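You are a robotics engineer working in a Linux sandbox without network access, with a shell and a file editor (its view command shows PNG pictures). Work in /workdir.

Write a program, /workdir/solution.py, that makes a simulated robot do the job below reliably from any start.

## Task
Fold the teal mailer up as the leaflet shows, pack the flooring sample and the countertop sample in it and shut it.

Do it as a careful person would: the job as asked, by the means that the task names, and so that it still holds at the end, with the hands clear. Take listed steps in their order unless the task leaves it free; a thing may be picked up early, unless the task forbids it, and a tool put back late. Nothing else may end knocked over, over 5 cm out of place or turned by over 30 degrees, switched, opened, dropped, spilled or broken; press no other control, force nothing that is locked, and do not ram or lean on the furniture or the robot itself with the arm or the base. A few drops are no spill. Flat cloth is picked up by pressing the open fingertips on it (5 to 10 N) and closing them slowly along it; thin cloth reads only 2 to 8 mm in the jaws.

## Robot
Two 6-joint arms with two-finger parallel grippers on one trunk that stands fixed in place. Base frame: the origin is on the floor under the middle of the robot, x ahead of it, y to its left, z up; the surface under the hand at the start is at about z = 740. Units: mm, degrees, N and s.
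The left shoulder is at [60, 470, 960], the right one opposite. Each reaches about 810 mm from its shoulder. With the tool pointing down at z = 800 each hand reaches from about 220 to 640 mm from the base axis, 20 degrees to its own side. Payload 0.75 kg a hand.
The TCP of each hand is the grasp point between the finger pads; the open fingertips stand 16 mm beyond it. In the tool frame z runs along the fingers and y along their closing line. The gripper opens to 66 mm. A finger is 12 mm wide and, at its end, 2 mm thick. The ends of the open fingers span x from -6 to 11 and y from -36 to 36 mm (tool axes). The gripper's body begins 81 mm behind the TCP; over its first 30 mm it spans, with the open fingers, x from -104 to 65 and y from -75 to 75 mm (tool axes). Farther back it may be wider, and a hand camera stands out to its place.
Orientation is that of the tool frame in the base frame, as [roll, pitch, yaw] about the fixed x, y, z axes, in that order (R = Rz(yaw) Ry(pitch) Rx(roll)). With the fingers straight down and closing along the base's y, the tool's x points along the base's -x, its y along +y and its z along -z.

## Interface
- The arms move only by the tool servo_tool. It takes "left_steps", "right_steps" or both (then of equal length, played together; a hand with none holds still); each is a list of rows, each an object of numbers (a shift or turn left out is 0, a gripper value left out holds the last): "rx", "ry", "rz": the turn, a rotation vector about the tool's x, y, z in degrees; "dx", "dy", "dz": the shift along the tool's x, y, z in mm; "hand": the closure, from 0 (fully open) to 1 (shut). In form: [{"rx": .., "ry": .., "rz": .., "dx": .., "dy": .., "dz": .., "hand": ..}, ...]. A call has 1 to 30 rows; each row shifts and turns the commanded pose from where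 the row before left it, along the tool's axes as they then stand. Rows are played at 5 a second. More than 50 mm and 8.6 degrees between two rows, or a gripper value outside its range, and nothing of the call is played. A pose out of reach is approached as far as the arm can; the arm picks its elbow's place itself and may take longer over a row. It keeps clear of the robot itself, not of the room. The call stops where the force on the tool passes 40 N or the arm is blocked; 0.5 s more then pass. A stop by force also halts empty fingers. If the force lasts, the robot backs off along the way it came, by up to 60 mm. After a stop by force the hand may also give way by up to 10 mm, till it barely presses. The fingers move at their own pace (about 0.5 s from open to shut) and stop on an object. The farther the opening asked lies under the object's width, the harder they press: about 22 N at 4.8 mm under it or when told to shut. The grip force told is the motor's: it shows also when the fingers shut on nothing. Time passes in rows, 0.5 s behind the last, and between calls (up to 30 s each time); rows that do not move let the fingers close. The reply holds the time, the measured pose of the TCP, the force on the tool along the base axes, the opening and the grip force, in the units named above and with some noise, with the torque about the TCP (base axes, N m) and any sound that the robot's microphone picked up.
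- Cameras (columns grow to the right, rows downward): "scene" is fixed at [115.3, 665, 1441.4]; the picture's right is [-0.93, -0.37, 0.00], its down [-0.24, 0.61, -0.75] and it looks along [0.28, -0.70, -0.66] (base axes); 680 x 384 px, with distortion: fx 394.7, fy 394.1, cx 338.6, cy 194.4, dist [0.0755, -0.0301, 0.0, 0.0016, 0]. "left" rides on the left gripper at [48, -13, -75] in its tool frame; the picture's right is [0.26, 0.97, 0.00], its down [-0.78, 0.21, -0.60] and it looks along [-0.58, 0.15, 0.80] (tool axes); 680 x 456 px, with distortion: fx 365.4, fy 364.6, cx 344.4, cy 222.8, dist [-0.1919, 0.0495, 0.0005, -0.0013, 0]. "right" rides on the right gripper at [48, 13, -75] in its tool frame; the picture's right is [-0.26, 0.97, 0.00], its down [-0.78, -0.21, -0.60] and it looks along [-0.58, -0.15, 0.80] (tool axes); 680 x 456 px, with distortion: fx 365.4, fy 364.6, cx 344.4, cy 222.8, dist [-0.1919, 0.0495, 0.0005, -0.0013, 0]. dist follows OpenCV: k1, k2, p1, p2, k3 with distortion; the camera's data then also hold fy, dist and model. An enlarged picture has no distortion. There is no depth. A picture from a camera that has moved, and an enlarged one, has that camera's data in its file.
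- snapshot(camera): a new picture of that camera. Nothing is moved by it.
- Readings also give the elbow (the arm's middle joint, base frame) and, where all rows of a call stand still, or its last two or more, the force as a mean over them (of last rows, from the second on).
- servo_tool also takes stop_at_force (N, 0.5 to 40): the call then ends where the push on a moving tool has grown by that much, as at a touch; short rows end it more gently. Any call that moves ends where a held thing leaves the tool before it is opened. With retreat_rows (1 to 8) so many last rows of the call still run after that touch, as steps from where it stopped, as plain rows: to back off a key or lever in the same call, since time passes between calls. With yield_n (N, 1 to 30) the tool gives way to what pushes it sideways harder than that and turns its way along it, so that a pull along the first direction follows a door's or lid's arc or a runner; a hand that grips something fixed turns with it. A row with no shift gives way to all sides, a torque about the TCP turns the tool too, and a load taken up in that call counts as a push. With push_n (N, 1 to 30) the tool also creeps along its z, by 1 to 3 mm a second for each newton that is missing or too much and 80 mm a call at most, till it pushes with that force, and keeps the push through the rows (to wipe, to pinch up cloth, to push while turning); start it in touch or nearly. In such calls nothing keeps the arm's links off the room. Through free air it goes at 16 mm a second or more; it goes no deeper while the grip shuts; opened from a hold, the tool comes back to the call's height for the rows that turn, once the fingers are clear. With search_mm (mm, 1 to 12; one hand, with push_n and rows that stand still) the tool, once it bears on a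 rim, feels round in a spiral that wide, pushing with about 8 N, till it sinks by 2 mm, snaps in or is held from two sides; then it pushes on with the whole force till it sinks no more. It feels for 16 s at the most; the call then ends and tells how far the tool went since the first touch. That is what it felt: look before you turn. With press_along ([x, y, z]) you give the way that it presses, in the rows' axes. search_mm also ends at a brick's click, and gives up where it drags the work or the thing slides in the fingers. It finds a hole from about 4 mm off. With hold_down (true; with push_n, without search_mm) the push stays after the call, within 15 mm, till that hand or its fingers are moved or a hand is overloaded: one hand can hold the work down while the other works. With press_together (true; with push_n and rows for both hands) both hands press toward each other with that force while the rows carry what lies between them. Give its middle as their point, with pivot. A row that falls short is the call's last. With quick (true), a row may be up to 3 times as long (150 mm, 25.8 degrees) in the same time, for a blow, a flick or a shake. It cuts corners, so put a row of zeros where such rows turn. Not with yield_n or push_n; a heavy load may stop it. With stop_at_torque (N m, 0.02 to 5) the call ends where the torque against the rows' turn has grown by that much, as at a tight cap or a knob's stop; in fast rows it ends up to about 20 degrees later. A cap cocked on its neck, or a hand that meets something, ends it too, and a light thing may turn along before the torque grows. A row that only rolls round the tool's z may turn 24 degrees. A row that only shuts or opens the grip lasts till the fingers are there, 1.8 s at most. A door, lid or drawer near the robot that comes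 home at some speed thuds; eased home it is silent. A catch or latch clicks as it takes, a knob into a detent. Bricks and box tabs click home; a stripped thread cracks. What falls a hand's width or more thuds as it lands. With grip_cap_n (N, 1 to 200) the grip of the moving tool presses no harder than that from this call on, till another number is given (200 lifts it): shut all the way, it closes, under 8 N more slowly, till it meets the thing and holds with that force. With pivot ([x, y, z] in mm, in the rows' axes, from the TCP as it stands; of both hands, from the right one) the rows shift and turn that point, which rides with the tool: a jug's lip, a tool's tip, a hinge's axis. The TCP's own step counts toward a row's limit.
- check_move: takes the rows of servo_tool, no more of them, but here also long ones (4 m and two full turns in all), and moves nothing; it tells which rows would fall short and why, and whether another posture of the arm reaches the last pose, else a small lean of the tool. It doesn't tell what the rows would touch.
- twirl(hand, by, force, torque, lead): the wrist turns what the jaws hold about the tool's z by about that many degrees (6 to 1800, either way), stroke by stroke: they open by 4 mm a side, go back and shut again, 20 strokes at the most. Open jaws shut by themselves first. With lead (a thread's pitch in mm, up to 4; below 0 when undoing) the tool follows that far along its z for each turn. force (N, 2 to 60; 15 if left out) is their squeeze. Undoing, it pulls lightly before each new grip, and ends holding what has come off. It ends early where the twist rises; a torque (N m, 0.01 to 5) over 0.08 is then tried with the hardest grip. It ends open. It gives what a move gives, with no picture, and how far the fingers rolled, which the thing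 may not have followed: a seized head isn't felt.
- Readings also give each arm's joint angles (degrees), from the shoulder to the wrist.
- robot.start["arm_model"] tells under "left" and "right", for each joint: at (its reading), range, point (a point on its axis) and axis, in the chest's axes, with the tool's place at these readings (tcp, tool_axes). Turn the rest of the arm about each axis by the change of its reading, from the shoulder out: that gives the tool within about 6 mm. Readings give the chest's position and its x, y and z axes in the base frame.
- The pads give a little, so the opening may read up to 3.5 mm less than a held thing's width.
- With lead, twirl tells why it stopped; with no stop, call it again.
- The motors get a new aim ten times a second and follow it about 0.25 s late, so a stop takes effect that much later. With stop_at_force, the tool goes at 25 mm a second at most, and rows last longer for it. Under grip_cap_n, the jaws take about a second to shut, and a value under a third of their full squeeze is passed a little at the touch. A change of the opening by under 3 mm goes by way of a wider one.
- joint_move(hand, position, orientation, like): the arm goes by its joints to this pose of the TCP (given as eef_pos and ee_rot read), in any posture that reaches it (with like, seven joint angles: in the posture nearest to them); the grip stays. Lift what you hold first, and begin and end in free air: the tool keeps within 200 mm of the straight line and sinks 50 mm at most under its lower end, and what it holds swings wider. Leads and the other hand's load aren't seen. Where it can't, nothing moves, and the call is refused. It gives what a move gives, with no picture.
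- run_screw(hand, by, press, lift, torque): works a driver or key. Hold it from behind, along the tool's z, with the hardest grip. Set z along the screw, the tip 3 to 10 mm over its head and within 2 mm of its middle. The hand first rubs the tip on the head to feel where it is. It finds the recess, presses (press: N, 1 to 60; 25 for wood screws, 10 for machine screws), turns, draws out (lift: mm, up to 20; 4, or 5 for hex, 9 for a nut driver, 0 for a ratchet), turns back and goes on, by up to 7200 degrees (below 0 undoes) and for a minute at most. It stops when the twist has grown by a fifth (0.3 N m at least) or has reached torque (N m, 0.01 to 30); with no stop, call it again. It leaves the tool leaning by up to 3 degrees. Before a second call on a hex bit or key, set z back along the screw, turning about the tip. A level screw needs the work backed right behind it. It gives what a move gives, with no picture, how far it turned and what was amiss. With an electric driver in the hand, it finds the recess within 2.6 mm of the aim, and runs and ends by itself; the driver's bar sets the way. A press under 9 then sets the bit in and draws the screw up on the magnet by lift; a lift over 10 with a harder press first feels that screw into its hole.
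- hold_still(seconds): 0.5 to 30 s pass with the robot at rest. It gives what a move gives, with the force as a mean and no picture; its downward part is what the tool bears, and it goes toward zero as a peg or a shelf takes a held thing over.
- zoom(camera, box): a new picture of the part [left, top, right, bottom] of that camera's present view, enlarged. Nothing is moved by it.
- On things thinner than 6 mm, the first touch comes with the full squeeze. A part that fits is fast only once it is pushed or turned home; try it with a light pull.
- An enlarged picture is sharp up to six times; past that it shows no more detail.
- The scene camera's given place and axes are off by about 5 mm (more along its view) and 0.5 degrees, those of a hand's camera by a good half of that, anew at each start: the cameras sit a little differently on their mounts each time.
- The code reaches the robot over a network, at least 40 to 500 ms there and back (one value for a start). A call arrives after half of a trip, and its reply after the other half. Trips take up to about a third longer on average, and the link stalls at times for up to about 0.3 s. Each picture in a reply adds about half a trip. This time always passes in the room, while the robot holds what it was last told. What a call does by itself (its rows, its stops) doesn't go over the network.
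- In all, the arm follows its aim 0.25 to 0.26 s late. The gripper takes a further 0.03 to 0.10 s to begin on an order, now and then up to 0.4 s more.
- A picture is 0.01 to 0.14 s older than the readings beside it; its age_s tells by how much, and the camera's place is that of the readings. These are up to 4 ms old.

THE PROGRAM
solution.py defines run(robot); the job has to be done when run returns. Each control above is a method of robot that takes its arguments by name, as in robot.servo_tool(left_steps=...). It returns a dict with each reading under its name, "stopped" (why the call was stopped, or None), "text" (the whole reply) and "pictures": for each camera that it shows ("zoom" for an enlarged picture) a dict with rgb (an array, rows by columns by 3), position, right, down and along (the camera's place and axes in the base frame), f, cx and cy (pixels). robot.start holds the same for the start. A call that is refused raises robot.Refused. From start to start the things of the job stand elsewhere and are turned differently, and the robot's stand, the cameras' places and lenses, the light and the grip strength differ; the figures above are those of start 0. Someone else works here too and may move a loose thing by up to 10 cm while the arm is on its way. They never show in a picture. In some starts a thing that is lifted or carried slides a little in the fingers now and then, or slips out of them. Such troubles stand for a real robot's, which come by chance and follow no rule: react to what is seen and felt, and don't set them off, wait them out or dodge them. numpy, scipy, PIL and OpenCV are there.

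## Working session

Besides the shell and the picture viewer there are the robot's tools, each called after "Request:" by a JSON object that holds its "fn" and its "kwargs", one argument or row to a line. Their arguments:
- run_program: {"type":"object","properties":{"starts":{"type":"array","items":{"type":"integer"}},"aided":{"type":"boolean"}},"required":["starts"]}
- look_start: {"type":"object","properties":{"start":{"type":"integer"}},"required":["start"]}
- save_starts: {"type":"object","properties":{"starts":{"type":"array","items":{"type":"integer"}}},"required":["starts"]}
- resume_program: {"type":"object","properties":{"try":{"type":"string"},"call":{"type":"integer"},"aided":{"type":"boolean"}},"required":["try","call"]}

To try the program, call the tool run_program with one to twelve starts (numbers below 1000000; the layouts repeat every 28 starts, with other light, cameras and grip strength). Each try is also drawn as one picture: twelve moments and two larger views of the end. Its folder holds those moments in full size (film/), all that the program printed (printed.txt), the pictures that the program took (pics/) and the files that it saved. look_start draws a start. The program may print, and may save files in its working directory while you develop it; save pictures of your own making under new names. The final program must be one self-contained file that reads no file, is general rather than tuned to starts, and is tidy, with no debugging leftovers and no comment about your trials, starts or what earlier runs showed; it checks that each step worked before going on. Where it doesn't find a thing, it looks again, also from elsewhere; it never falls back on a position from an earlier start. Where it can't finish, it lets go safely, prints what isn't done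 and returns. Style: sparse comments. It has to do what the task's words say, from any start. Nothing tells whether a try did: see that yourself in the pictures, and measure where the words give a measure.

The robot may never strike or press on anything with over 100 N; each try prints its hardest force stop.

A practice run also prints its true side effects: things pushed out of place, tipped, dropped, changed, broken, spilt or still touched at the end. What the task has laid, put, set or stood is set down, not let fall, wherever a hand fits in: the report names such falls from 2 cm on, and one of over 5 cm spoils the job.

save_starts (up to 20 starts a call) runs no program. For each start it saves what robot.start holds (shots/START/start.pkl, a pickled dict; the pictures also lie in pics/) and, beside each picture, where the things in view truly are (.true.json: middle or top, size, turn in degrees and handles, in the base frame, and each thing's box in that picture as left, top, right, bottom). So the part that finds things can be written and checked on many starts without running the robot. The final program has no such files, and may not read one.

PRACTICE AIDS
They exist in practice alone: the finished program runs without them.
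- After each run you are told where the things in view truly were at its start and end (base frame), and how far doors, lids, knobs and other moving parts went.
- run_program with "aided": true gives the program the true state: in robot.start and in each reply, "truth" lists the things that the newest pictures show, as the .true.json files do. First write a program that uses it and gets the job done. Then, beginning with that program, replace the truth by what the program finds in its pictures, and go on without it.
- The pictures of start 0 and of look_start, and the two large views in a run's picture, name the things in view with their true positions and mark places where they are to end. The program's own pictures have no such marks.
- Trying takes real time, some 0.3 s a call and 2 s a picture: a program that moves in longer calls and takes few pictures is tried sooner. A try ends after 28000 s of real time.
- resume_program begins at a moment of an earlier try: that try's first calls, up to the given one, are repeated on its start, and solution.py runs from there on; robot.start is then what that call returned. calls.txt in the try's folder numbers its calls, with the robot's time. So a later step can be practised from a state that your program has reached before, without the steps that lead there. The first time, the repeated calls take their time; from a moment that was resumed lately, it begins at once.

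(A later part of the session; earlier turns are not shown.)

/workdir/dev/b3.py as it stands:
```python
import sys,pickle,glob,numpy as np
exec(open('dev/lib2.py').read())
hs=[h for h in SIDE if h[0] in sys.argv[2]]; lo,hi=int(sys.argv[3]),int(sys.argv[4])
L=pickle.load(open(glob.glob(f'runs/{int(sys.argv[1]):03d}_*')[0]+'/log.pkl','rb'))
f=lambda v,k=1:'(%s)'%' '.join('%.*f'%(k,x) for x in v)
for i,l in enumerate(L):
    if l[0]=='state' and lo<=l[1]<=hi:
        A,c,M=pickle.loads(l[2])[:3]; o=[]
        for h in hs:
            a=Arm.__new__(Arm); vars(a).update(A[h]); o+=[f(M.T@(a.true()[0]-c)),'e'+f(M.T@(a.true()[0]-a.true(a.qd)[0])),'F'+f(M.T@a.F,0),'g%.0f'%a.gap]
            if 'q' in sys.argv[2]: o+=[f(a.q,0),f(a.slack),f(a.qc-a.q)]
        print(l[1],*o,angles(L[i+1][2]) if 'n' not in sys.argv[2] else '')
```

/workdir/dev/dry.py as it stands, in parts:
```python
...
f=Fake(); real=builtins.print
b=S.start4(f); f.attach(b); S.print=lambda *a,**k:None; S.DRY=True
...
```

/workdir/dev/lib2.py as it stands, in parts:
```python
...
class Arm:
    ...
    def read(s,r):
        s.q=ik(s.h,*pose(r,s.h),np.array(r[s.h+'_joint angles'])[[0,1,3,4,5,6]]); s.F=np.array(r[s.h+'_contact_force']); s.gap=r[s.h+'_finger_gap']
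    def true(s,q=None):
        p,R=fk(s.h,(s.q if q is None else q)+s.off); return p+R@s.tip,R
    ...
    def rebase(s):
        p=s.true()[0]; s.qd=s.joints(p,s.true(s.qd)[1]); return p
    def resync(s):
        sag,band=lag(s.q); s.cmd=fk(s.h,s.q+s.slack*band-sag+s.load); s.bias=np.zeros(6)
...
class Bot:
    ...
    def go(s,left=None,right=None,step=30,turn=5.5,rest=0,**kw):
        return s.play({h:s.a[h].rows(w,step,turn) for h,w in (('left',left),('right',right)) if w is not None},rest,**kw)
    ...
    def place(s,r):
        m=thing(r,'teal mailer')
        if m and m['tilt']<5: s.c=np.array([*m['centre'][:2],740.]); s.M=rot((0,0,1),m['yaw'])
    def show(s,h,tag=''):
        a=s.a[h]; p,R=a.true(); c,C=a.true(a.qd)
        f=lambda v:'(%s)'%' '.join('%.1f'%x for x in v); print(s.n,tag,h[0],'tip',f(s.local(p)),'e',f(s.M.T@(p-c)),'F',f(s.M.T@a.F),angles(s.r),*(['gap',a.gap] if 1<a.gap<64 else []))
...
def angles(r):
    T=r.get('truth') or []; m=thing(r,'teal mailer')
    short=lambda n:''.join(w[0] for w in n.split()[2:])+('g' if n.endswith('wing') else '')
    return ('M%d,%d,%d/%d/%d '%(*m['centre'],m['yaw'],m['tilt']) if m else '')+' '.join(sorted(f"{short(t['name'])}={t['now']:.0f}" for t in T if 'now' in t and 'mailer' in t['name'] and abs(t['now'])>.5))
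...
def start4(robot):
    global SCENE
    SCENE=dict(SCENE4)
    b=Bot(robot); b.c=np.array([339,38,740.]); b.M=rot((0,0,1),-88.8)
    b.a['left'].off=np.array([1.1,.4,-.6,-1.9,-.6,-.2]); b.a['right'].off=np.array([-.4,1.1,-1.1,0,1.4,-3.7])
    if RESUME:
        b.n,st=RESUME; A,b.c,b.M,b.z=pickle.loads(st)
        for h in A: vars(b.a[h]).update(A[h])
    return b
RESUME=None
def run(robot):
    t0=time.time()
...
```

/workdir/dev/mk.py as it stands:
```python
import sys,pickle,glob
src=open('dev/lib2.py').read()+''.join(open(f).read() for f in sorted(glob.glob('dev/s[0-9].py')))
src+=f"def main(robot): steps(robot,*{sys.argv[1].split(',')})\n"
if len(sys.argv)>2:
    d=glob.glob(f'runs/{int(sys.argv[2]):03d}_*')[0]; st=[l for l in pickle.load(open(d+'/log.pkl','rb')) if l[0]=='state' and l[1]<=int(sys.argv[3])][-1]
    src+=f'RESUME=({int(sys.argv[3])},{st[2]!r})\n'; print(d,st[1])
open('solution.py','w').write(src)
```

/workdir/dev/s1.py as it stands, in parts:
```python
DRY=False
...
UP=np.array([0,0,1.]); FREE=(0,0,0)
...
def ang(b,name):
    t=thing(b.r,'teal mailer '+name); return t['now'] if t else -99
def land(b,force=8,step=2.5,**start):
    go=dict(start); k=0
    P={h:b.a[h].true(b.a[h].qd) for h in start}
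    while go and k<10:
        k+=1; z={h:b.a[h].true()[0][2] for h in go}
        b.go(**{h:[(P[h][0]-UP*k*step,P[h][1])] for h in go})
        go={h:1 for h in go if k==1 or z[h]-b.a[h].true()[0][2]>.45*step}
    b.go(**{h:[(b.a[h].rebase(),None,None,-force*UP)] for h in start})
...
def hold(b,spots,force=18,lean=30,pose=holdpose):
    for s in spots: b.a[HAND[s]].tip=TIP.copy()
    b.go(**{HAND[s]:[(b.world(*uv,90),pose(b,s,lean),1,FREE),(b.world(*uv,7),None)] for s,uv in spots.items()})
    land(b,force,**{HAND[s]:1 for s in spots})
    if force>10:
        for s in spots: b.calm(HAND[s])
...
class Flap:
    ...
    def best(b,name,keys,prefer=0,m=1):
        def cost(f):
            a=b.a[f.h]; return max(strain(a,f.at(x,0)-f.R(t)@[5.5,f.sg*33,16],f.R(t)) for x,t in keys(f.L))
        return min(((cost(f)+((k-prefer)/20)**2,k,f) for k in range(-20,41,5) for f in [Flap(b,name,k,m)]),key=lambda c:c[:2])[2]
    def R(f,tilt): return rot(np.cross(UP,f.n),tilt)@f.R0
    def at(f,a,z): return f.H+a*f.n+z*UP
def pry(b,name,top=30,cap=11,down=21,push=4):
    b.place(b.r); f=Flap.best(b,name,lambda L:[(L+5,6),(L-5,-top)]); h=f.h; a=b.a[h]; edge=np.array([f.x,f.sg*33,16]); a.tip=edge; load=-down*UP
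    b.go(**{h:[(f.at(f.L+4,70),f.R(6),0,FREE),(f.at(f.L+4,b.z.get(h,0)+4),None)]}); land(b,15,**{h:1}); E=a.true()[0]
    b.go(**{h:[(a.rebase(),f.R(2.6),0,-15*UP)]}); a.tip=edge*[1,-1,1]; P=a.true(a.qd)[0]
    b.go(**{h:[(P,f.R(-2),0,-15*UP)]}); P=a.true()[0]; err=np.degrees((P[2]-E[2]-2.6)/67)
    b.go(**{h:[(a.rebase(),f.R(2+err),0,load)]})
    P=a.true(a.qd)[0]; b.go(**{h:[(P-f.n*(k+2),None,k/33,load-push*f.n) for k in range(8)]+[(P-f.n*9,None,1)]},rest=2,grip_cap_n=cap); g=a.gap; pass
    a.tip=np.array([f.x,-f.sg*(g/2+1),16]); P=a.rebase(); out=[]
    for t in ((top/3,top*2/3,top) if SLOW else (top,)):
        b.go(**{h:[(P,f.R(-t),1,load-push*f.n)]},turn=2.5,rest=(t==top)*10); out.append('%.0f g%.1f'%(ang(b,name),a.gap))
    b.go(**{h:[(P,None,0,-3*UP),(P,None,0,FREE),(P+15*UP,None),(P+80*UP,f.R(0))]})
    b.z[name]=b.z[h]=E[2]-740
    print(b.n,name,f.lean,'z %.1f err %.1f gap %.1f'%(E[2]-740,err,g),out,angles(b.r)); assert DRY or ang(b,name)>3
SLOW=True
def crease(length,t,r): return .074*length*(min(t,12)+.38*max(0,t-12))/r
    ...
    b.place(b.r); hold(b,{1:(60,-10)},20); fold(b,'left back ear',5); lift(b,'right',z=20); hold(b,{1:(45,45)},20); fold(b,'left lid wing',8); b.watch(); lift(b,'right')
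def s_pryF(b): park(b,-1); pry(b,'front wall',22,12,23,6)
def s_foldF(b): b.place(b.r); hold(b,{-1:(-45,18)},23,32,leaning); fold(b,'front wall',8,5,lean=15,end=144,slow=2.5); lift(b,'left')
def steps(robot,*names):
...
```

Request:
{"fn": "resume_program", "kwargs": {
  "try": "runs/036_start4",
  "call": 168,
  "aided": true
}}

```text
start 4: the program ran to its end; ended at 412 s after 12 calls; force stops 0; side effects: mailer is still touched; picture: runs/041_start4/film.png
truly, at the start (base frame, mm): teal mailer middle [339.0, 38.0, 741.0], turned -89.0 degrees; flooring sample middle [428.0, -337.0, 748.0], turned 99.0 degrees; teal mailer inside top [343.0, 38.0, 743.0], turned -89.0 degrees; countertop sample middle [332.0, 350.0, 748.0], turned 54.0 degrees; teal mailer left back ear middle [425.0, 155.0, 741.0], turned to 0.0 degrees (shut 90.0, open 0.0); teal mailer left wall top middle [337.0, 200.0, 741.0], turned to 0.0 degrees (shut 90.0, open 0.0); teal mailer left inner wall middle [336.0, 235.0, 741.0], turned to 0.0 degrees (shut 90.0, open 0.0); teal mailer left outer wall middle [337.0, 164.0, 741.0], turned to -0.0 degrees (shut 90.0, open 0.0); teal mailer left lid wing middle [514.0, 147.0, 741.0], turned to 0.0 degrees (shut 90.0, open 0.0); teal mailer right wall top middle [341.0, -124.0, 741.0], turned to 0.0 degrees (shut 90.0, open 0.0); teal mailer back wall middle [428.0, 40.0, 741.0], turned to -0.0 degrees (shut 90.0, open 0.0); teal mailer right outer wall middle [341.0, -88.0, 741.0], turned to -0.0 degrees (shut 90.0, open 0.0); teal mailer right inner wall middle [342.0, -159.0, 741.0], turned to 0.0 degrees (shut 90.0, open 0.0); teal mailer left front ear middle [250.0, 152.0, 741.0], turned to -0.0 degrees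 (shut 90.0, open 0.0); teal mailer lid middle [515.0, 41.0, 741.0], turned to -0.0 degrees (shut 90.0, open 0.0); teal mailer right front ear middle [253.0, -78.0, 741.0], turned to -0.0 degrees (shut 90.0, open 0.0)
truly, at the end (base frame, mm): teal mailer middle [376.0, 9.0, 741.0], turned -66.0 degrees; flooring sample middle [428.0, -337.0, 748.0], turned 99.0 degrees; teal mailer inside top [380.0, 10.0, 743.0], turned -66.0 degrees; countertop sample middle [332.0, 350.0, 748.0], turned 54.0 degrees; teal mailer left outer wall middle [325.0, 124.0, 742.0], turned to 0.0 degrees (shut 90.0, open 0.0); teal mailer left back ear middle [422.0, 122.0, 766.0], turned to 101.4 degrees (shut 90.0, open 0.0); teal mailer back wall middle [457.0, 45.0, 741.0], turned to 0.0 degrees (shut 90.0, open 0.0); teal mailer left wall top middle [310.0, 157.0, 742.0], turned to 0.1 degrees (shut 90.0, open 0.0); teal mailer left front ear middle [249.0, 78.0, 744.0], turned to 0.4 degrees (shut 90.0, open 0.0); teal mailer front wall middle [295.0, -27.0, 744.0], turned to 3.8 degrees (shut 90.0, open 0.0); teal mailer left inner wall middle [296.0, 189.0, 742.0], turned to -0.1 degrees (shut 90.0, open 0.0); teal mailer left lid wing middle [506.0, 150.0, 765.0], turned to 103.2 degrees (shut 90.0, open 0.0); teal mailer right back ear middle [491.0, -33.0, 766.0], turned to 101.4 degrees (shut 90.0, open 0.0); teal mailer lid middle [537.0, 80.0, 742.0], turned to -0.0 degrees (shut 90.0, open 0.0); teal mailer right front ear middle [343.0, -132.0, 744.0], turned to 0.2 degrees (shut 90.0, open 0.0); teal mailer right outer wall middle [427.0, -107.0, 741.0], turned to 0.0 degrees (shut 90.0, open 0.0)
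truly, parts that move: teal mailer left back ear turns from 90 (shut) to 0 (open) degrees: 0 at the start, 0 to 101.5 on the way, 101.4 at the end; teal mailer left wall top turns from 90 (shut) to 0 (open) degrees: 0 at the start, 0 to 0.1 on the way, 0.1 at the end; teal mailer left inner wall turns from 90 (shut) to 0 (open) degrees: 0 at the start, -0.1 to 0 on the way, -0.1 at the end; teal mailer left outer wall turns from 90 (shut) to 0 (open) degrees: -0 at the start, -0 to 0.2 on the way, 0 at the end; teal mailer left lid wing turns from 90 (shut) to 0 (open) degrees: 0 at the start, 0 to 103.3 on the way, 103.2 at the end; teal mailer right wall top turns from 90 (shut) to 0 (open) degrees: 0 at the start, 0 to 0.3 on the way, 0.3 at the end; teal mailer back wall turns from 90 (shut) to 0 (open) degrees: -0 at the start, -0 to -0 on the way, 0 at the end; teal mailer right outer wall turns from 90 (shut) to 0 (open) degrees: -0 at the start, -0 to 0.5 on the way, 0 at the end
== foldF from call 168
178 flat r tip (53.7 -14.8 58.4) e (-1.3 -1.1 28.1) F (4.0 -9.5 1.3) M376,9,741/-66/0 fw=4 lbe=101 llwg=103 rbe=101
180 front wall 15 flat 4 4 M376,9,741/-66/0 fw=4 lbe=101 llwg=103 rbe=101
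FAIL AssertionError() [('steps', 270), ('s_foldF', 267), ('fold', 252)]
real 60
```

```bash
cd /workdir && tail -16 runs/036_start4/calls.txt | cut -c1-150; head -3 runs/041_start4/calls.txt | cut -c1-150; tail -13 runs/041_start4/calls.txt | cut -c1-150; python3 dev/b3.py 36 r 164 180 | cut -c1-120; python3 dev/b3.py 41 r 164 180 | cut -c1-120
```

```text
165 363.1 s servo_tool
166 364.8 s servo_tool
167 368.6 s servo_tool
168 371.1 s servo_tool
169 373.8 s servo_tool
170 375.4 s servo_tool
171 376.4 s servo_tool
172 377.5 s servo_tool
173 378.4 s servo_tool
174 379.3 s servo_tool
175 386.1 s servo_tool
176 388.2 s servo_tool
177 393.2 s servo_tool
178 403.9 s hold_still
179 406.6 s servo_tool
180 406.8 s zoom
1 2.7 s servo_tool
2 3.6 s servo_tool
3 4.5 s servo_tool
168 368.3 s servo_tool
169 372.7 s servo_tool
170 373.6 s servo_tool
171 374.5 s servo_tool
172 375.4 s servo_tool
173 376.5 s servo_tool
174 383.2 s servo_tool
175 385.2 s servo_tool
176 392.0 s servo_tool
177 398.7 s servo_tool
178 400.4 s servo_tool
179 409.1 s hold_still
180 411.5 s servo_tool
164 (52.1 -50.7 -0.9) e(-1.2 0.7 -0.1) F(4 -12 22) g58 M361,15,742/-66/0 lbe=102 llwg=103 rbe=102
165 (51.9 -51.4 -0.2) e(-0.2 2.0 0.8) F(5 -14 21) g58 M364,16,741/-66/0 fw=11 lbe=102 llwg=103 rbe=102
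166 (52.3 -50.4 0.2) e(0.1 3.1 1.2) F(7 -15 22) g58 M365,16,741/-66/0 fw=21 lbe=102 llwg=103 rbe=102
167 (58.2 -49.2 -13.8) e(6.0 4.2 -12.9) F(1 0 6) g2 M353,3,742/-69/0 bw=-1 fw=7 lbe=102 rbe=101 rlwg=103
168 (50.9 -52.4 77.5) e(-1.2 1.1 -1.5) F(-6 9 -4) g66 M370,19,742/-69/0 bw=-1 fw=7 lbe=101 lfe=1 llwg=103 rbe=101
169 (56.5 -66.5 78.1) e(-0.8 0.1 -0.9) F(-5 8 -2) g66 M376,20,741/-70/0 fw=7 lbe=108 lfe=1 llwg=103 rbe=101
170 (56.6 -66.6 78.3) e(-0.8 0.0 -0.7) F(-5 8 -3) g66 M379,14,742/-70/0 fw=7 lbe=107 lfe=1 llwg=103 rbe=101
171 (56.6 -66.7 78.5) e(-0.7 -0.1 -0.5) F(-5 8 -4) g66 M379,14,741/-70/0 fw=7 lbe=107 lfe=1 llwg=103 rbe=101
172 (56.5 -66.8 78.7) e(-0.8 -0.2 -0.3) F(-4 6 -3) g66 M380,14,741/-70/0 fw=7 lbe=106 lfe=1 llwg=103 rbe=101
173 (56.6 -66.7 78.8) e(-0.7 -0.1 -0.2) F(-4 6 -2) g66 M380,14,741/-70/0 fw=7 lbe=107 lfe=1 llwg=103 rbe=101
174 (56.5 -66.8 79.0) e(-0.8 -0.2 -0.0) F(-4 6 -3) g66 M380,14,741/-70/0 fw=7 lbe=108 lfe=1 llwg=103 rbe=101
176 (55.2 -127.1 0.2) e(0.2 1.5 0.6) F(-2 2 2) g66 M380,14,741/-70/0 fw=7 lbe=108 lfe=1 llwg=103 rbe=101
177 (50.1 0.1 22.4) e(-4.9 3.9 20.2) F(5 -10 26) g66 M392,19,741/-65/0 fw=148 lbe=110 lfe=-29 low=1 rbe=101 rfe=-29 row=
179 (54.5 -75.4 107.1) e(-0.5 0.3 0.2) F(0 -1 -5) g66 M392,19,741/-65/0 fw=95 l=-1 lbe=111 lfe=-42 llwg=103 low=1 rbe=10
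169 (49.5 -84.8 105.5) e(-6.8 -16.8 26.5) F(-5 7 -2) g66 M375,10,741/-66/0 fw=4 lbe=102 llwg=103 rbe=101
170 (49.5 -85.1 105.6) e(-6.8 -17.0 26.6) F(-5 6 -3) g66 M376,10,741/-66/0 fw=4 lbe=102 llwg=103 rbe=101
171 (49.4 -85.2 105.7) e(-6.8 -17.1 26.7) F(-3 5 -2) g66 M376,9,741/-66/0 fw=4 lbe=102 llwg=103 rbe=101
172 (49.5 -85.2 105.8) e(-6.7 -17.2 26.8) F(-5 6 -2) g66 M376,9,741/-66/0 fw=4 lbe=102 llwg=103 rbe=101
173 (49.4 -85.3 106.0) e(-6.9 -17.3 27.0) F(-4 5 -2) g66 M376,9,741/-66/0 fw=4 lbe=102 llwg=103 rbe=101
175 (48.7 -129.9 10.3) e(-6.3 -1.3 10.3) F(3 -7 3) g66 M376,9,741/-66/0 fw=4 lbe=102 llwg=103 rbe=101
178 (53.7 -14.8 58.4) e(-1.3 -1.1 28.1) F(4 -10 1) g66 M376,9,741/-66/0 fw=4 lbe=101 llwg=103 rbe=101
180 (47.8 -96.2 136.0) e(-7.2 -20.5 28.6) F(-1 3 -3) g66 M376,9,741/-66/0 fw=4 lbe=101 llwg=103 rbe=101
```

```bash
cd /workdir
python3 - <<'E'
s=open('dev/s1.py').read()
i=s.index('def pry('); j=s.index('SLOW=True')
s=s[:i]+'''def pry(b,name,top=30,cap=11,down=21,push=4,wait=10):
    b.place(b.r); f=Flap.best(b,name,lambda L:[(L+8,6),(L-10,-top)]); h=f.h; a=b.a[h]; edge=np.array([f.x,f.sg*33,16]); a.tip=edge; load=-down*UP
    b.go(**{h:[(f.at(f.L+8,70),f.R(7),0,FREE),(f.at(f.L+8,b.z.get(h,0)+4),None)]}); land(b,6,**{h:1}); P=a.true(a.qd)[0]
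    b.go(**{h:[(P-f.n*17,f.R(7),0,-6*UP-3*f.n)]},step=5); b.go(**{h:[(a.rebase(),f.R(6),0,-15*UP)]}); E=a.true()[0]; b.z[name]=b.z[h]=E[2]-740
    b.go(**{h:[(a.rebase(),f.R(2.6),0,-15*UP)]}); a.tip=edge*[1,-1,1]; P=a.true(a.qd)[0]
    b.go(**{h:[(P,f.R(-2),0,-15*UP)]}); P=a.true()[0]; err=np.degrees((P[2]-E[2]-2.6)/67)
    b.go(**{h:[(a.rebase(),f.R(2+err),0,load)]})
    P=a.true(a.qd)[0]; b.go(**{h:[(P-f.n*(k+1),None,k/33,load-push*f.n) for k in range(4)]+[(P-f.n*4,None,1)]},rest=2,grip_cap_n=cap); g=a.gap
    a.tip=np.array([f.x,-f.sg*(g/2+1),16]); P=a.rebase(); out=[]
    for t in ((top/3,top*2/3,top) if SLOW else (top,)):
        b.go(**{h:[(P,f.R(-t),1,load-push*f.n)]},turn=2.5,rest=(t==top)*wait); out.append('%.0f g%.1f'%(ang(b,name),a.gap))
    b.go(**{h:[(P,None,0,-3*UP),(P,None,0,FREE),(P+15*UP,None),(P+80*UP,f.R(0))]})
    print(b.n,name,f.lean,'z %.1f err %.1f gap %.1f'%(E[2]-740,err,g),out,angles(b.r)); assert DRY or ang(b,name)>3
'''+s[j:]
s=s.replace("pry(b,'front wall',22,12,23,6)","pry(b,'front wall',22,14,23,5,15)")
s=s.replace("hold(b,{-1:(-45,18)},23,32,leaning)","hold(b,{-1:(-45,15)},23,32,leaning)")
open('dev/s1.py','w').write(s)
s=open('dev/lib2.py').read()
s=s.replace("        for h in A: vars(b.a[h]).update(A[h])\n","""        for h in A:
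            a=b.a[h]; vars(a).update(A[h]); p=a.true()[0]; a.read(robot.start) if RESUME[0] and 'truth' in robot.start and robot.start['t']>1 else 0
            if np.linalg.norm(a.true()[0]-p)>6: print('resync',h,a.true()[0]-p); a.resync()
""")
open('dev/lib2.py','w').write(s)
E
python3 dev/mk.py pryF,foldF,drag3,earR,earL 32 155 && python3 dev/dry.py pryF,foldF,drag3,earR,earL
```

```text
runs/032_start4 155
pryF calls 155 170 17s 
foldF calls 170 185 34s lq5=9@175 hands=19@171
drag3 calls 185 193 7s 
earR calls 193 205 21s rplate=17@198
earL calls 205 218 22s lplate=16@211
```

Request:
{"fn": "resume_program", "kwargs": {
  "try": "runs/032_start4",
  "call": 155,
  "aided": true
}}

```text
start 4: the program ran to its end; ended at 369 s after 15 calls; force stops 1, the hardest at 40 N; side effects: none; picture: runs/042_start4/film.png
truly, at the start (base frame, mm): teal mailer middle [339.0, 38.0, 741.0], turned -89.0 degrees; flooring sample middle [428.0, -337.0, 748.0], turned 99.0 degrees; teal mailer inside top [343.0, 38.0, 743.0], turned -89.0 degrees; countertop sample middle [332.0, 350.0, 748.0], turned 54.0 degrees; teal mailer left back ear middle [425.0, 155.0, 741.0], turned to 0.0 degrees (shut 90.0, open 0.0); teal mailer left wall top middle [337.0, 200.0, 741.0], turned to 0.0 degrees (shut 90.0, open 0.0); teal mailer left inner wall middle [336.0, 235.0, 741.0], turned to 0.0 degrees (shut 90.0, open 0.0); teal mailer left outer wall middle [337.0, 164.0, 741.0], turned to -0.0 degrees (shut 90.0, open 0.0); teal mailer left lid wing middle [514.0, 147.0, 741.0], turned to 0.0 degrees (shut 90.0, open 0.0); teal mailer right wall top middle [341.0, -124.0, 741.0], turned to 0.0 degrees (shut 90.0, open 0.0); teal mailer back wall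 middle [428.0, 40.0, 741.0], turned to -0.0 degrees (shut 90.0, open 0.0); teal mailer right outer wall middle [341.0, -88.0, 741.0], turned to -0.0 degrees (shut 90.0, open 0.0); teal mailer right inner wall middle [342.0, -159.0, 741.0], turned to 0.0 degrees (shut 90.0, open 0.0); teal mailer left front ear middle [250.0, 152.0, 741.0], turned to -0.0 degrees (shut 90.0, open 0.0); teal mailer lid middle [515.0, 41.0, 741.0], turned to -0.0 degrees (shut 90.0, open 0.0); teal mailer right front ear middle [253.0, -78.0, 741.0], turned to -0.0 degrees (shut 90.0, open 0.0)
truly, at the end (base frame, mm): teal mailer middle [399.0, 40.0, 741.0], turned -65.0 degrees; flooring sample middle [428.0, -337.0, 748.0], turned 99.0 degrees; teal mailer inside top [402.0, 42.0, 743.0], turned -65.0 degrees; countertop sample middle [332.0, 350.0, 748.0], turned 54.0 degrees; teal mailer front wall middle [318.0, 2.0, 742.0], turned to 0.0 degrees (shut 90.0, open 0.0); teal mailer right front ear middle [368.0, -101.0, 742.0], turned to 0.6 degrees (shut 90.0, open 0.0); teal mailer left inner wall middle [316.0, 219.0, 742.0], turned to -0.1 degrees (shut 90.0, open 0.0); teal mailer left wall top middle [330.0, 187.0, 742.0], turned to 0.1 degrees (shut 90.0, open 0.0); teal mailer right outer wall middle [452.0, -74.0, 742.0], turned to 0.0 degrees (shut 90.0, open 0.0); teal mailer left outer wall middle [346.0, 154.0, 742.0], turned to 0.0 degrees (shut 90.0, open 0.0); teal mailer left front ear middle [271.0, 107.0, 742.0], turned to 0.5 degrees (shut 90.0, open 0.0); teal mailer right wall top middle [467.0, -107.0, 742.0], turned to 0.2 degrees (shut 90.0, open 0.0); teal mailer left back ear middle [442.0, 154.0, 766.0], turned to 101.4 degrees (shut 90.0, open 0.0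); teal mailer right inner wall middle [482.0, -139.0, 742.0], turned to -0.0 degrees (shut 90.0, open 0.0); teal mailer right back ear middle [514.0, 0.0, 766.0], turned to 101.4 degrees (shut 90.0, open 0.0); teal mailer back wall middle [480.0, 77.0, 741.0], turned to -0.0 degrees (shut 90.0, open 0.0)
truly, parts that move: teal mailer left back ear turns from 90 (shut) to 0 (open) degrees: 0 at the start, 0 to 101.6 on the way, 101.4 at the end; teal mailer left wall top turns from 90 (shut) to 0 (open) degrees: 0 at the start, 0 to 0.4 on the way, 0.1 at the end; teal mailer left inner wall turns from 90 (shut) to 0 (open) degrees: 0 at the start, -0.1 to 0 on the way, -0.1 at the end; teal mailer left outer wall turns from 90 (shut) to 0 (open) degrees: -0 at the start, -0 to 0.1 on the way, 0 at the end; teal mailer left lid wing turns from 90 (shut) to 0 (open) degrees: 0 at the start, 0 to 103.5 on the way, 103.4 at the end; teal mailer right wall top turns from 90 (shut) to 0 (open) degrees: 0 at the start, 0 to 0.4 on the way, 0.2 at the end; teal mailer back wall turns from 90 (shut) to 0 (open) degrees: -0 at the start, -0 to -0 on the way, -0 at the end; teal mailer right outer wall turns from 90 (shut) to 0 (open) degrees: -0 at the start, -0 to 0.1 on the way, 0 at the end
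== pryF from call 155
  !! stopped in row 5 (right hand): the force on the tool passed its limit at 40 N (the readings are from after the stop); the commanded pose is now the measured one []
170 front wall 0 z -2.9 err -0.4 gap 24.9 ['-0 g0.1', '0 g0.1', '0 g0.1'] M399,40,741/-65/0 lbe=101 rbe=101 rfe=1
FAIL AssertionError() [('steps', 272), ('s_pryF', 268), ('pry', 241)]
real 33
```

```bash
cd /workdir && python3 dev/b3.py 42 rq 155 180 | cut -c1-220
```

```text
156 (42.5 51.3 90.4) e(-1.0 1.6 0.4) F(-0 -0 -4) g0 (45 39 77 30 44 30) (0.0 -1.0 -1.0 -1.0 1.0 1.0) (-0.0 -2.8 -0.9 -0.5 0.6 0.8) M356,11,741/-66/0 lbe=102 rbe=102 rlwg=103 tf=103
157 (53.8 -128.1 0.0) e(-1.2 1.5 -1.1) F(-2 2 4) g66 (63 34 100 -7 38 -43) (1.0 1.0 1.0 -1.0 -1.0 1.0) (0.1 -0.2 0.1 0.3 0.3 0.0) M356,11,741/-66/0 lbe=102 llwg=104 rbe=102
158 (53.7 -128.3 -2.7) e(-1.3 1.3 -1.3) F(-0 1 6) g66 (63 35 100 -7 38 -43) (1.0 1.0 1.0 -1.0 -1.0 1.0) (0.0 -0.3 0.2 0.3 0.2 0.0) M356,11,741/-66/0 lbe=102 llwg=104 rbe=102
159 (53.7 -128.3 -2.9) e(-1.3 1.3 1.0) F(1 0 12) g66 (63 35 100 -7 38 -43) (1.0 1.0 0.9 -1.0 -1.0 1.0) (-0.0 0.1 0.1 0.3 -0.0 0.1) M356,11,741/-66/0 lbe=102 llwg=104 rbe=102
160 (53.6 -128.3 -2.9) e(-0.1 0.0 -0.0) F(2 -2 18) g66 (63 35 100 -7 38 -43) (1.0 1.0 1.0 -1.0 -1.0 1.0) (0.0 0.7 -0.1 0.4 0.3 0.0) M356,11,741/-66/0 lbe=102 llwg=104 rbe=102
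161 (51.4 -115.0 -2.9) e(-2.3 -3.7 -0.0) F(8 -15 15) g66 (62 37 96 -6 40 -45) (-1.0 1.0 -1.0 1.0 1.0 -1.0) (-0.8 0.5 -1.2 -0.3 0.2 0.2) M360,13,741/-66/0 lbe=102 llwg=104 rbe=102
162 (51.3 -114.0 -2.9) e(-0.1 1.0 0.1) F(6 -10 20) g66 (62 37 96 -6 41 -46) (-1.0 1.0 -1.0 1.0 1.0 -1.0) (-0.3 1.3 -0.4 0.6 0.5 0.0) M361,14,742/-66/0 lbe=102 llwg=104 rbe=102
163 (51.5 -114.2 -3.3) e(0.1 -0.2 -0.4) F(7 -11 19) g66 (60 39 93 -2 45 -50) (-1.0 1.0 -1.0 1.0 1.0 -1.0) (-0.2 1.3 -0.6 0.1 0.5 0.5) M361,14,742/-66/0 lbe=102 llwg=104 rbe=102
164 (51.0 -47.9 -0.7) e(-0.3 0.1 -0.8) F(5 -9 16) g66 (59 41 88 1 51 -53) (-1.0 1.0 -1.0 1.0 1.0 -1.0) (-0.2 1.5 -0.6 0.4 1.0 0.2) M361,14,742/-66/0 fw=1 lbe=102 llwg=104 rbe=102
165 (50.8 -47.9 1.4) e(-0.3 0.0 2.1) F(-4 8 14) g66 (60 39 92 -1 47 -50) (1.0 -1.0 1.0 -1.0 -1.0 1.0) (0.3 0.1 0.9 -0.2 -0.0 0.5) M361,14,742/-66/0 lbe=102 llwg=104 rbe=102
166 (47.8 -47.8 0.2) e(0.0 0.0 0.0) F(-0 -0 4) g25 (60 40 90 -1 48 -51) (0.0 0.0 0.0 0.0 0.0 0.0) (0.0 0.0 0.0 0.0 0.0 0.0) M378,25,742/-65/0 lbe=102 llwg=103 rbe=102 rfe=1
167 (49.5 -63.1 -2.0) e(1.5 4.3 -1.9) F(4 -7 10) g0 (58 44 82 4 58 -55) (-1.0 1.0 -1.0 1.0 1.0 -1.0) (-0.2 1.8 -0.4 0.0 0.8 -0.0) M377,24,742/-65/0 lbe=102 llwg=103 rbe=102 rfe=1
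168 (50.2 -63.9 -3.7) e(2.2 3.4 -3.6) F(4 -8 8) g0 (56 48 74 8 69 -58) (-1.0 1.0 -1.0 1.0 1.0 -1.0) (-0.2 1.5 -0.3 -0.0 0.2 -0.2) M377,24,742/-65/0 lbe=102 llwg=103 rbe=102 rfe=1
169 (50.4 -64.8 -5.3) e(2.4 2.5 -5.2) F(3 -9 8) g0 (55 54 65 11 79 -60) (-1.0 1.0 -1.0 1.0 1.0 -1.0) (-0.3 1.6 -0.8 -0.3 0.5 0.0) M377,24,742/-65/0 lbe=102 llwg=103 rbe=102 rfe=1
170 (44.7 -64.1 88.4) e(-3.3 3.2 8.4) F(-7 10 -2) g66 (60 31 87 -0 60 -50) (1.0 -1.0 1.0 -1.0 -1.0 1.0) (0.1 -1.7 0.4 -0.2 -0.1 -0.2) M399,40,741/-65/0 lbe=101 rbe=101 rfe=1
```

```bash
cd /workdir
python3 - <<'E'
s=open('dev/s1.py').read()
s=s.replace("b.go(**{h:[(a.rebase(),f.R(2+err),0,load)]})","P=a.rebase(); b.go(**{h:[(P,f.R(3.5+err),0,-15*UP),(P,f.R(2+err),0,load)]})")
s=s.replace("pry(b,'front wall',22,14,23,5,15)","pry(b,'front wall',24,12,18,3,15)")
open('dev/s1.py','w').write(s)
E
python3 dev/mk.py pryF,foldF,drag3,earR,earL 32 155
```

```text
runs/032_start4 155
```

Request:
{"fn": "resume_program", "kwargs": {
  "try": "runs/032_start4",
  "call": 155,
  "aided": true
}}

```text
start 4: the program ran to its end; ended at 374 s after 15 calls; force stops 0; side effects: none; picture: runs/043_start4/film.png
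truly, at the start (base frame, mm): teal mailer middle [339.0, 38.0, 741.0], turned -89.0 degrees; flooring sample middle [428.0, -337.0, 748.0], turned 99.0 degrees; teal mailer inside top [343.0, 38.0, 743.0], turned -89.0 degrees; countertop sample middle [332.0, 350.0, 748.0], turned 54.0 degrees; teal mailer left back ear middle [425.0, 155.0, 741.0], turned to 0.0 degrees (shut 90.0, open 0.0); teal mailer left wall top middle [337.0, 200.0, 741.0], turned to 0.0 degrees (shut 90.0, open 0.0); teal mailer left inner wall middle [336.0, 235.0, 741.0], turned to 0.0 degrees (shut 90.0, open 0.0); teal mailer left outer wall middle [337.0, 164.0, 741.0], turned to -0.0 degrees (shut 90.0, open 0.0); teal mailer left lid wing middle [514.0, 147.0, 741.0], turned to 0.0 degrees (shut 90.0, open 0.0); teal mailer right wall top middle [341.0, -124.0, 741.0], turned to 0.0 degrees (shut 90.0, open 0.0); teal mailer back wall middle [428.0, 40.0, 741.0], turned to -0.0 degrees (shut 90.0, open 0.0); teal mailer right outer wall middle [341.0, -88.0, 741.0], turned to -0.0 degrees (shut 90.0, open 0.0); teal mailer right inner wall middle [342.0, -159.0, 741.0], turned to 0.0 degrees (shut 90.0, open 0.0); teal mailer left front ear middle [250.0, 152.0, 741.0], turned to -0.0 degrees (shut 90.0, open 0.0); teal mailer lid middle [515.0, 41.0, 741.0], turned to -0.0 degrees (shut 90.0, open 0.0); teal mailer right front ear middle [253.0, -78.0, 741.0], turned to -0.0 degrees (shut 90.0, open 0.0)
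truly, at the end (base frame, mm): teal mailer middle [405.0, 42.0, 742.0], turned -66.0 degrees; flooring sample middle [428.0, -337.0, 748.0], turned 99.0 degrees; teal mailer inside top [409.0, 44.0, 743.0], turned -66.0 degrees; countertop sample middle [332.0, 350.0, 748.0], turned 54.0 degrees; teal mailer front wall middle [324.0, 7.0, 742.0], turned to -0.0 degrees (shut 90.0, open 0.0); teal mailer right front ear middle [371.0, -98.0, 742.0], turned to 0.4 degrees (shut 90.0, open 0.0); teal mailer left inner wall middle [325.0, 223.0, 742.0], turned to -0.1 degrees (shut 90.0, open 0.0); teal mailer left wall top middle [339.0, 190.0, 742.0], turned to -0.0 degrees (shut 90.0, open 0.0); teal mailer right outer wall middle [456.0, -73.0, 742.0], turned to 0.1 degrees (shut 90.0, open 0.0); teal mailer left front ear middle [278.0, 112.0, 742.0], turned to 0.6 degrees (shut 90.0, open 0.0); teal mailer left outer wall middle [354.0, 158.0, 742.0], turned to 0.1 degrees (shut 90.0, open 0.0); teal mailer right wall top middle [470.0, -106.0, 742.0], turned to 0.2 degrees (shut 90.0, open 0.0); teal mailer left back ear middle [451.0, 156.0, 766.0], turned to 101.4 degrees (shut 90.0, open 0.0); teal mailer right inner wall middle [485.0, -138.0, 742.0], turned to 0.0 degrees (shut 90.0, open 0.0); teal mailer right back ear middle [519.0, 0.0, 766.0], turned to 101.4 degrees (shut 90.0, open 0.0); teal mailer back wall middle [486.0, 79.0, 742.0], turned to 0.0 degrees (shut 90.0, open 0.0)
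truly, parts that move: teal mailer left back ear turns from 90 (shut) to 0 (open) degrees: 0 at the start, 0 to 101.6 on the way, 101.4 at the end; teal mailer left wall top turns from 90 (shut) to 0 (open) degrees: 0 at the start, 0 to 0.4 on the way, -0 at the end; teal mailer left inner wall turns from 90 (shut) to 0 (open) degrees: 0 at the start, -0.1 to 0 on the way, -0.1 at the end; teal mailer left outer wall turns from 90 (shut) to 0 (open) degrees: -0 at the start, -0 to 0.1 on the way, 0.1 at the end; teal mailer left lid wing turns from 90 (shut) to 0 (open) degrees: 0 at the start, 0 to 103.5 on the way, 103.5 at the end; teal mailer right wall top turns from 90 (shut) to 0 (open) degrees: 0 at the start, 0 to 0.4 on the way, 0.2 at the end; teal mailer back wall turns from 90 (shut) to 0 (open) degrees: -0 at the start, -0 to -0 on the way, 0 at the end; teal mailer right outer wall turns from 90 (shut) to 0 (open) degrees: -0 at the start, -0 to 0.1 on the way, 0.1 at the end
== pryF from call 155
170 front wall 5 z -3.2 err -0.1 gap 14.8 ['0 g0.0', '0 g0.0', '0 g0.0'] M405,42,742/-66/0 lbe=101 lfe=1 rbe=101
FAIL AssertionError() [('steps', 272), ('s_pryF', 268), ('pry', 241)]
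real 47
```

```bash
cd /workdir && python3 dev/b3.py 43 rq 160 167 | cut -c1-200;  python3 dev/b3.py 37 rq 158 167 | cut -c1-200
```

```text
160 (53.3 -128.7 -3.1) e(-0.0 0.1 -0.0) F(5 -6 17) g66 (61 34 103 -0 33 -50) (1.0 1.0 1.0 -1.0 -1.0 -0.5) (0.1 0.7 -0.2 -0.1 0.5 0.4) M356,11,741/-66/0 lbe=102 llwg=104 rbe=102
161 (50.9 -114.8 -3.1) e(-2.4 -3.0 -0.0) F(8 -16 15) g66 (60 36 98 0 36 -51) (-1.0 1.0 -1.0 1.0 1.0 -1.0) (-0.8 0.4 -1.0 -0.0 0.0 -0.2) M360,13,742/-66/0 lbe=102 llwg=104 rbe=102
162 (50.8 -114.6 -3.2) e(-0.2 0.2 -0.1) F(7 -9 19) g66 (60 36 98 1 37 -52) (-1.0 1.0 -1.0 1.0 1.0 -1.0) (-0.2 1.3 -0.5 -0.2 0.5 0.4) M360,13,742/-66/0 lbe=102 llwg=104 rbe=102
163 (50.2 -113.6 -3.4) e(-0.6 1.0 -0.2) F(5 -8 18) g66 (59 38 95 4 41 -55) (-1.0 1.0 -1.0 1.0 1.0 -1.0) (-0.2 1.4 -0.7 -0.0 0.9 0.1) M361,14,742/-66/0 lbe=102 llwg=104 rbe=102
164 (49.7 -47.4 -0.7) e(-1.0 1.3 -0.6) F(5 -8 16) g66 (58 39 91 7 47 -58) (-1.0 1.0 -1.0 1.0 1.0 -1.0) (-0.1 1.4 -0.5 0.0 1.3 0.4) M361,14,742/-66/0 lbe=102 llwg=104 rbe=102
165 (49.9 -46.8 1.0) e(0.2 0.6 1.8) F(7 -8 23) g66 (59 38 94 5 42 -56) (-1.0 1.0 -1.0 1.0 1.0 -1.0) (0.0 2.1 -0.4 -0.2 0.8 0.5) M361,14,742/-66/0 lbe=102 llwg=104 rbe=102
166 (45.2 -46.0 -0.2) e(-4.5 -2.6 0.6) F(3 -11 25) g15 (59 39 92 5 43 -56) (-1.0 1.0 -1.0 -0.8 1.0 -1.0) (-0.7 1.6 -0.1 -0.9 -0.0 0.4) M385,28,742/-66/0 lbe=102 lfe=1 rbe=102
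167 (45.6 -65.3 -1.8) e(0.1 5.3 -0.9) F(4 -5 15) g0 (57 44 83 10 56 -60) (-1.0 1.0 -1.0 1.0 1.0 -1.0) (-0.1 1.3 -0.1 0.0 0.8 0.2) M383,27,742/-66/0 lbe=102 rbe=102
158 (52.9 -125.0 -2.6) e(-2.1 0.6 -1.2) F(-0 2 3) g66 (62 36 99 -5 39 -45) (1.0 1.0 1.0 -1.0 -1.0 1.0) (0.1 -0.1 0.0 -0.3 0.4 0.5) M356,11,741/-66/0 lbe=102 llwg=104 rbe=102
159 (52.9 -125.0 -2.9) e(-2.1 0.6 1.0) F(1 -1 10) g66 (62 36 99 -5 39 -45) (1.0 1.0 0.9 -1.0 -1.0 1.0) (0.1 0.1 -0.0 -0.4 0.1 0.6) M356,11,741/-66/0 lbe=102 llwg=104 rbe=102
160 (52.9 -125.1 -3.1) e(-0.1 -0.1 -0.2) F(4 -5 22) g66 (62 36 99 -6 39 -45) (1.0 1.0 1.0 -1.0 -1.0 1.0) (0.1 1.5 0.0 0.1 0.5 0.2) M356,11,741/-66/0 lbe=102 llwg=104 rbe=102
161 (53.2 -124.9 -3.3) e(0.3 0.1 -0.2) F(6 -10 20) g66 (61 37 95 -2 44 -48) (-1.0 1.0 -1.0 1.0 1.0 -1.0) (-0.2 1.3 -0.5 0.3 0.4 0.1) M356,11,741/-66/0 lbe=102 llwg=104 rbe=102
162 (52.9 -59.1 -0.4) e(0.1 0.0 -0.4) F(5 -8 18) g65 (60 39 91 2 50 -52) (-1.0 1.0 -1.0 1.0 1.0 -1.0) (-0.1 1.4 -0.4 0.2 0.6 0.3) M356,11,741/-66/0 lbe=102 llwg=104 rbe=102
163 (52.7 -59.3 -0.2) e(-0.2 -0.2 0.2) F(-6 8 10) g66 (61 38 95 -2 44 -49) (1.0 -1.0 1.0 -1.0 -1.0 1.0) (0.2 -0.1 0.8 0.0 0.4 0.4) M356,11,742/-66/0 lbe=102 llwg=104 rbe=102
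164 (51.6 -49.6 -0.5) e(-1.3 0.5 -0.1) F(5 -13 24) g60 (60 39 92 -2 46 -49) (-1.0 1.0 -1.0 -0.6 1.0 -1.0) (-0.7 1.9 -0.1 0.0 0.2 -0.4) M362,15,742/-66/0 lbe=102 llwg=104 rbe=102
165 (51.4 -49.9 -0.2) e(-0.2 1.8 0.4) F(7 -14 22) g60 (58 43 83 4 58 -55) (-1.0 1.0 -1.0 1.0 1.0 -1.0) (-0.5 2.1 -0.5 0.1 0.4 -0.1) M364,16,742/-66/0 fw=9 lbe=102 llwg=103 rbe=102
166 (51.6 -49.2 0.1) e(0.0 2.4 0.7) F(8 -15 23) g60 (56 47 75 8 69 -58) (-1.0 1.0 -1.0 1.0 1.0 -1.0) (-0.6 2.1 -0.5 0.1 0.1 -0.3) M365,16,741/-66/0 fw=16 lbe=102 llwg=103 rbe=102
167 (57.2 -46.6 -12.0) e(5.6 5.1 -11.4) F(0 -1 8) g0 (54 54 65 10 79 -60) (-1.0 1.0 -1.0 1.0 1.0 -1.0) (0.1 0.4 0.1 -0.0 0.3 0.2) M347,3,742/-68/0 lbe=102 llwg=103 rbe=101
```

```bash
cd /workdir
python3 - <<'E'
s=open('dev/s1.py').read()
i=s.index('def pry('); j=s.index('SLOW=True')
s=s[:i]+'''def pry(b,name,top=30,cap=11,down=21,push=4,wait=10):
    b.place(b.r); f=Flap.best(b,name,lambda L:[(L+8,6),(L-10,-top)]); h=f.h; a=b.a[h]; edge=np.array([f.x,f.sg*33,16]); back=edge*[1,-1,1]; a.tip=edge; load=-down*UP
    b.go(**{h:[(f.at(f.L+9,70),f.R(6),0,FREE),(f.at(f.L+9,b.z.get(h,0)+4),None)]}); land(b,12,**{h:1}); E=a.true()[0]; b.z[name]=b.z[h]=E[2]-740
    a.tip=back; P=E+f.R(2.6)@(back-edge); b.go(**{h:[(P,f.R(2.6),0,-12*UP),(P,f.R(-1.5),0,-12*UP)]}); err=np.degrees((a.true()[0][2]-E[2]-2.6)/67)
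    a.tip=edge; b.go(**{h:[(E,f.R(6+err),0,-6*UP),(E-f.n*18,None,0,-6*UP-3*f.n)]},step=5); E=a.rebase(); b.show(h,'nudge')
    a.tip=back; P=E+f.R(2.6+err)@(back-edge); b.go(**{h:[(P,f.R(2.6+err),0,-12*UP),(P,f.R(2+err),0,load)]}); b.show(h,'level')
    b.go(**{h:[(P-f.n*k,None,k/33,load-push*f.n) for k in range(4)]+[(P-f.n*3,None,1)]},rest=2,grip_cap_n=cap); g=a.gap; b.show(h,'shut')
    a.tip=np.array([f.x,-f.sg*(g/2+1),16]); P=a.rebase(); out=[]
    for t in ((top/3,top*2/3,top) if SLOW else (top,)):
        b.go(**{h:[(P,f.R(-t),1,load-push*f.n)]},turn=2.5,rest=(t==top)*wait); out.append('%.0f g%.1f'%(ang(b,name),a.gap))
    b.go(**{h:[(P,None,0,-3*UP),(P,None,0,FREE),(P+15*UP,None),(P+80*UP,f.R(0))]})
    print(b.n,name,f.lean,'z %.1f err %.1f gap %.1f'%(E[2]-740,err,g),out,angles(b.r)); assert DRY or ang(b,name)>3
'''+s[j:]
s=s.replace("pry(b,'front wall',24,12,18,3,15)","pry(b,'front wall',24,12,20,3,15)")
open('dev/s1.py','w').write(s)
E
python3 dev/mk.py pryF,foldF,drag3,earR,earL 32 155 && python3 dev/dry.py pryF
```

```text
runs/032_start4 155
pryF calls 155 168 18s rplate=20@162
```

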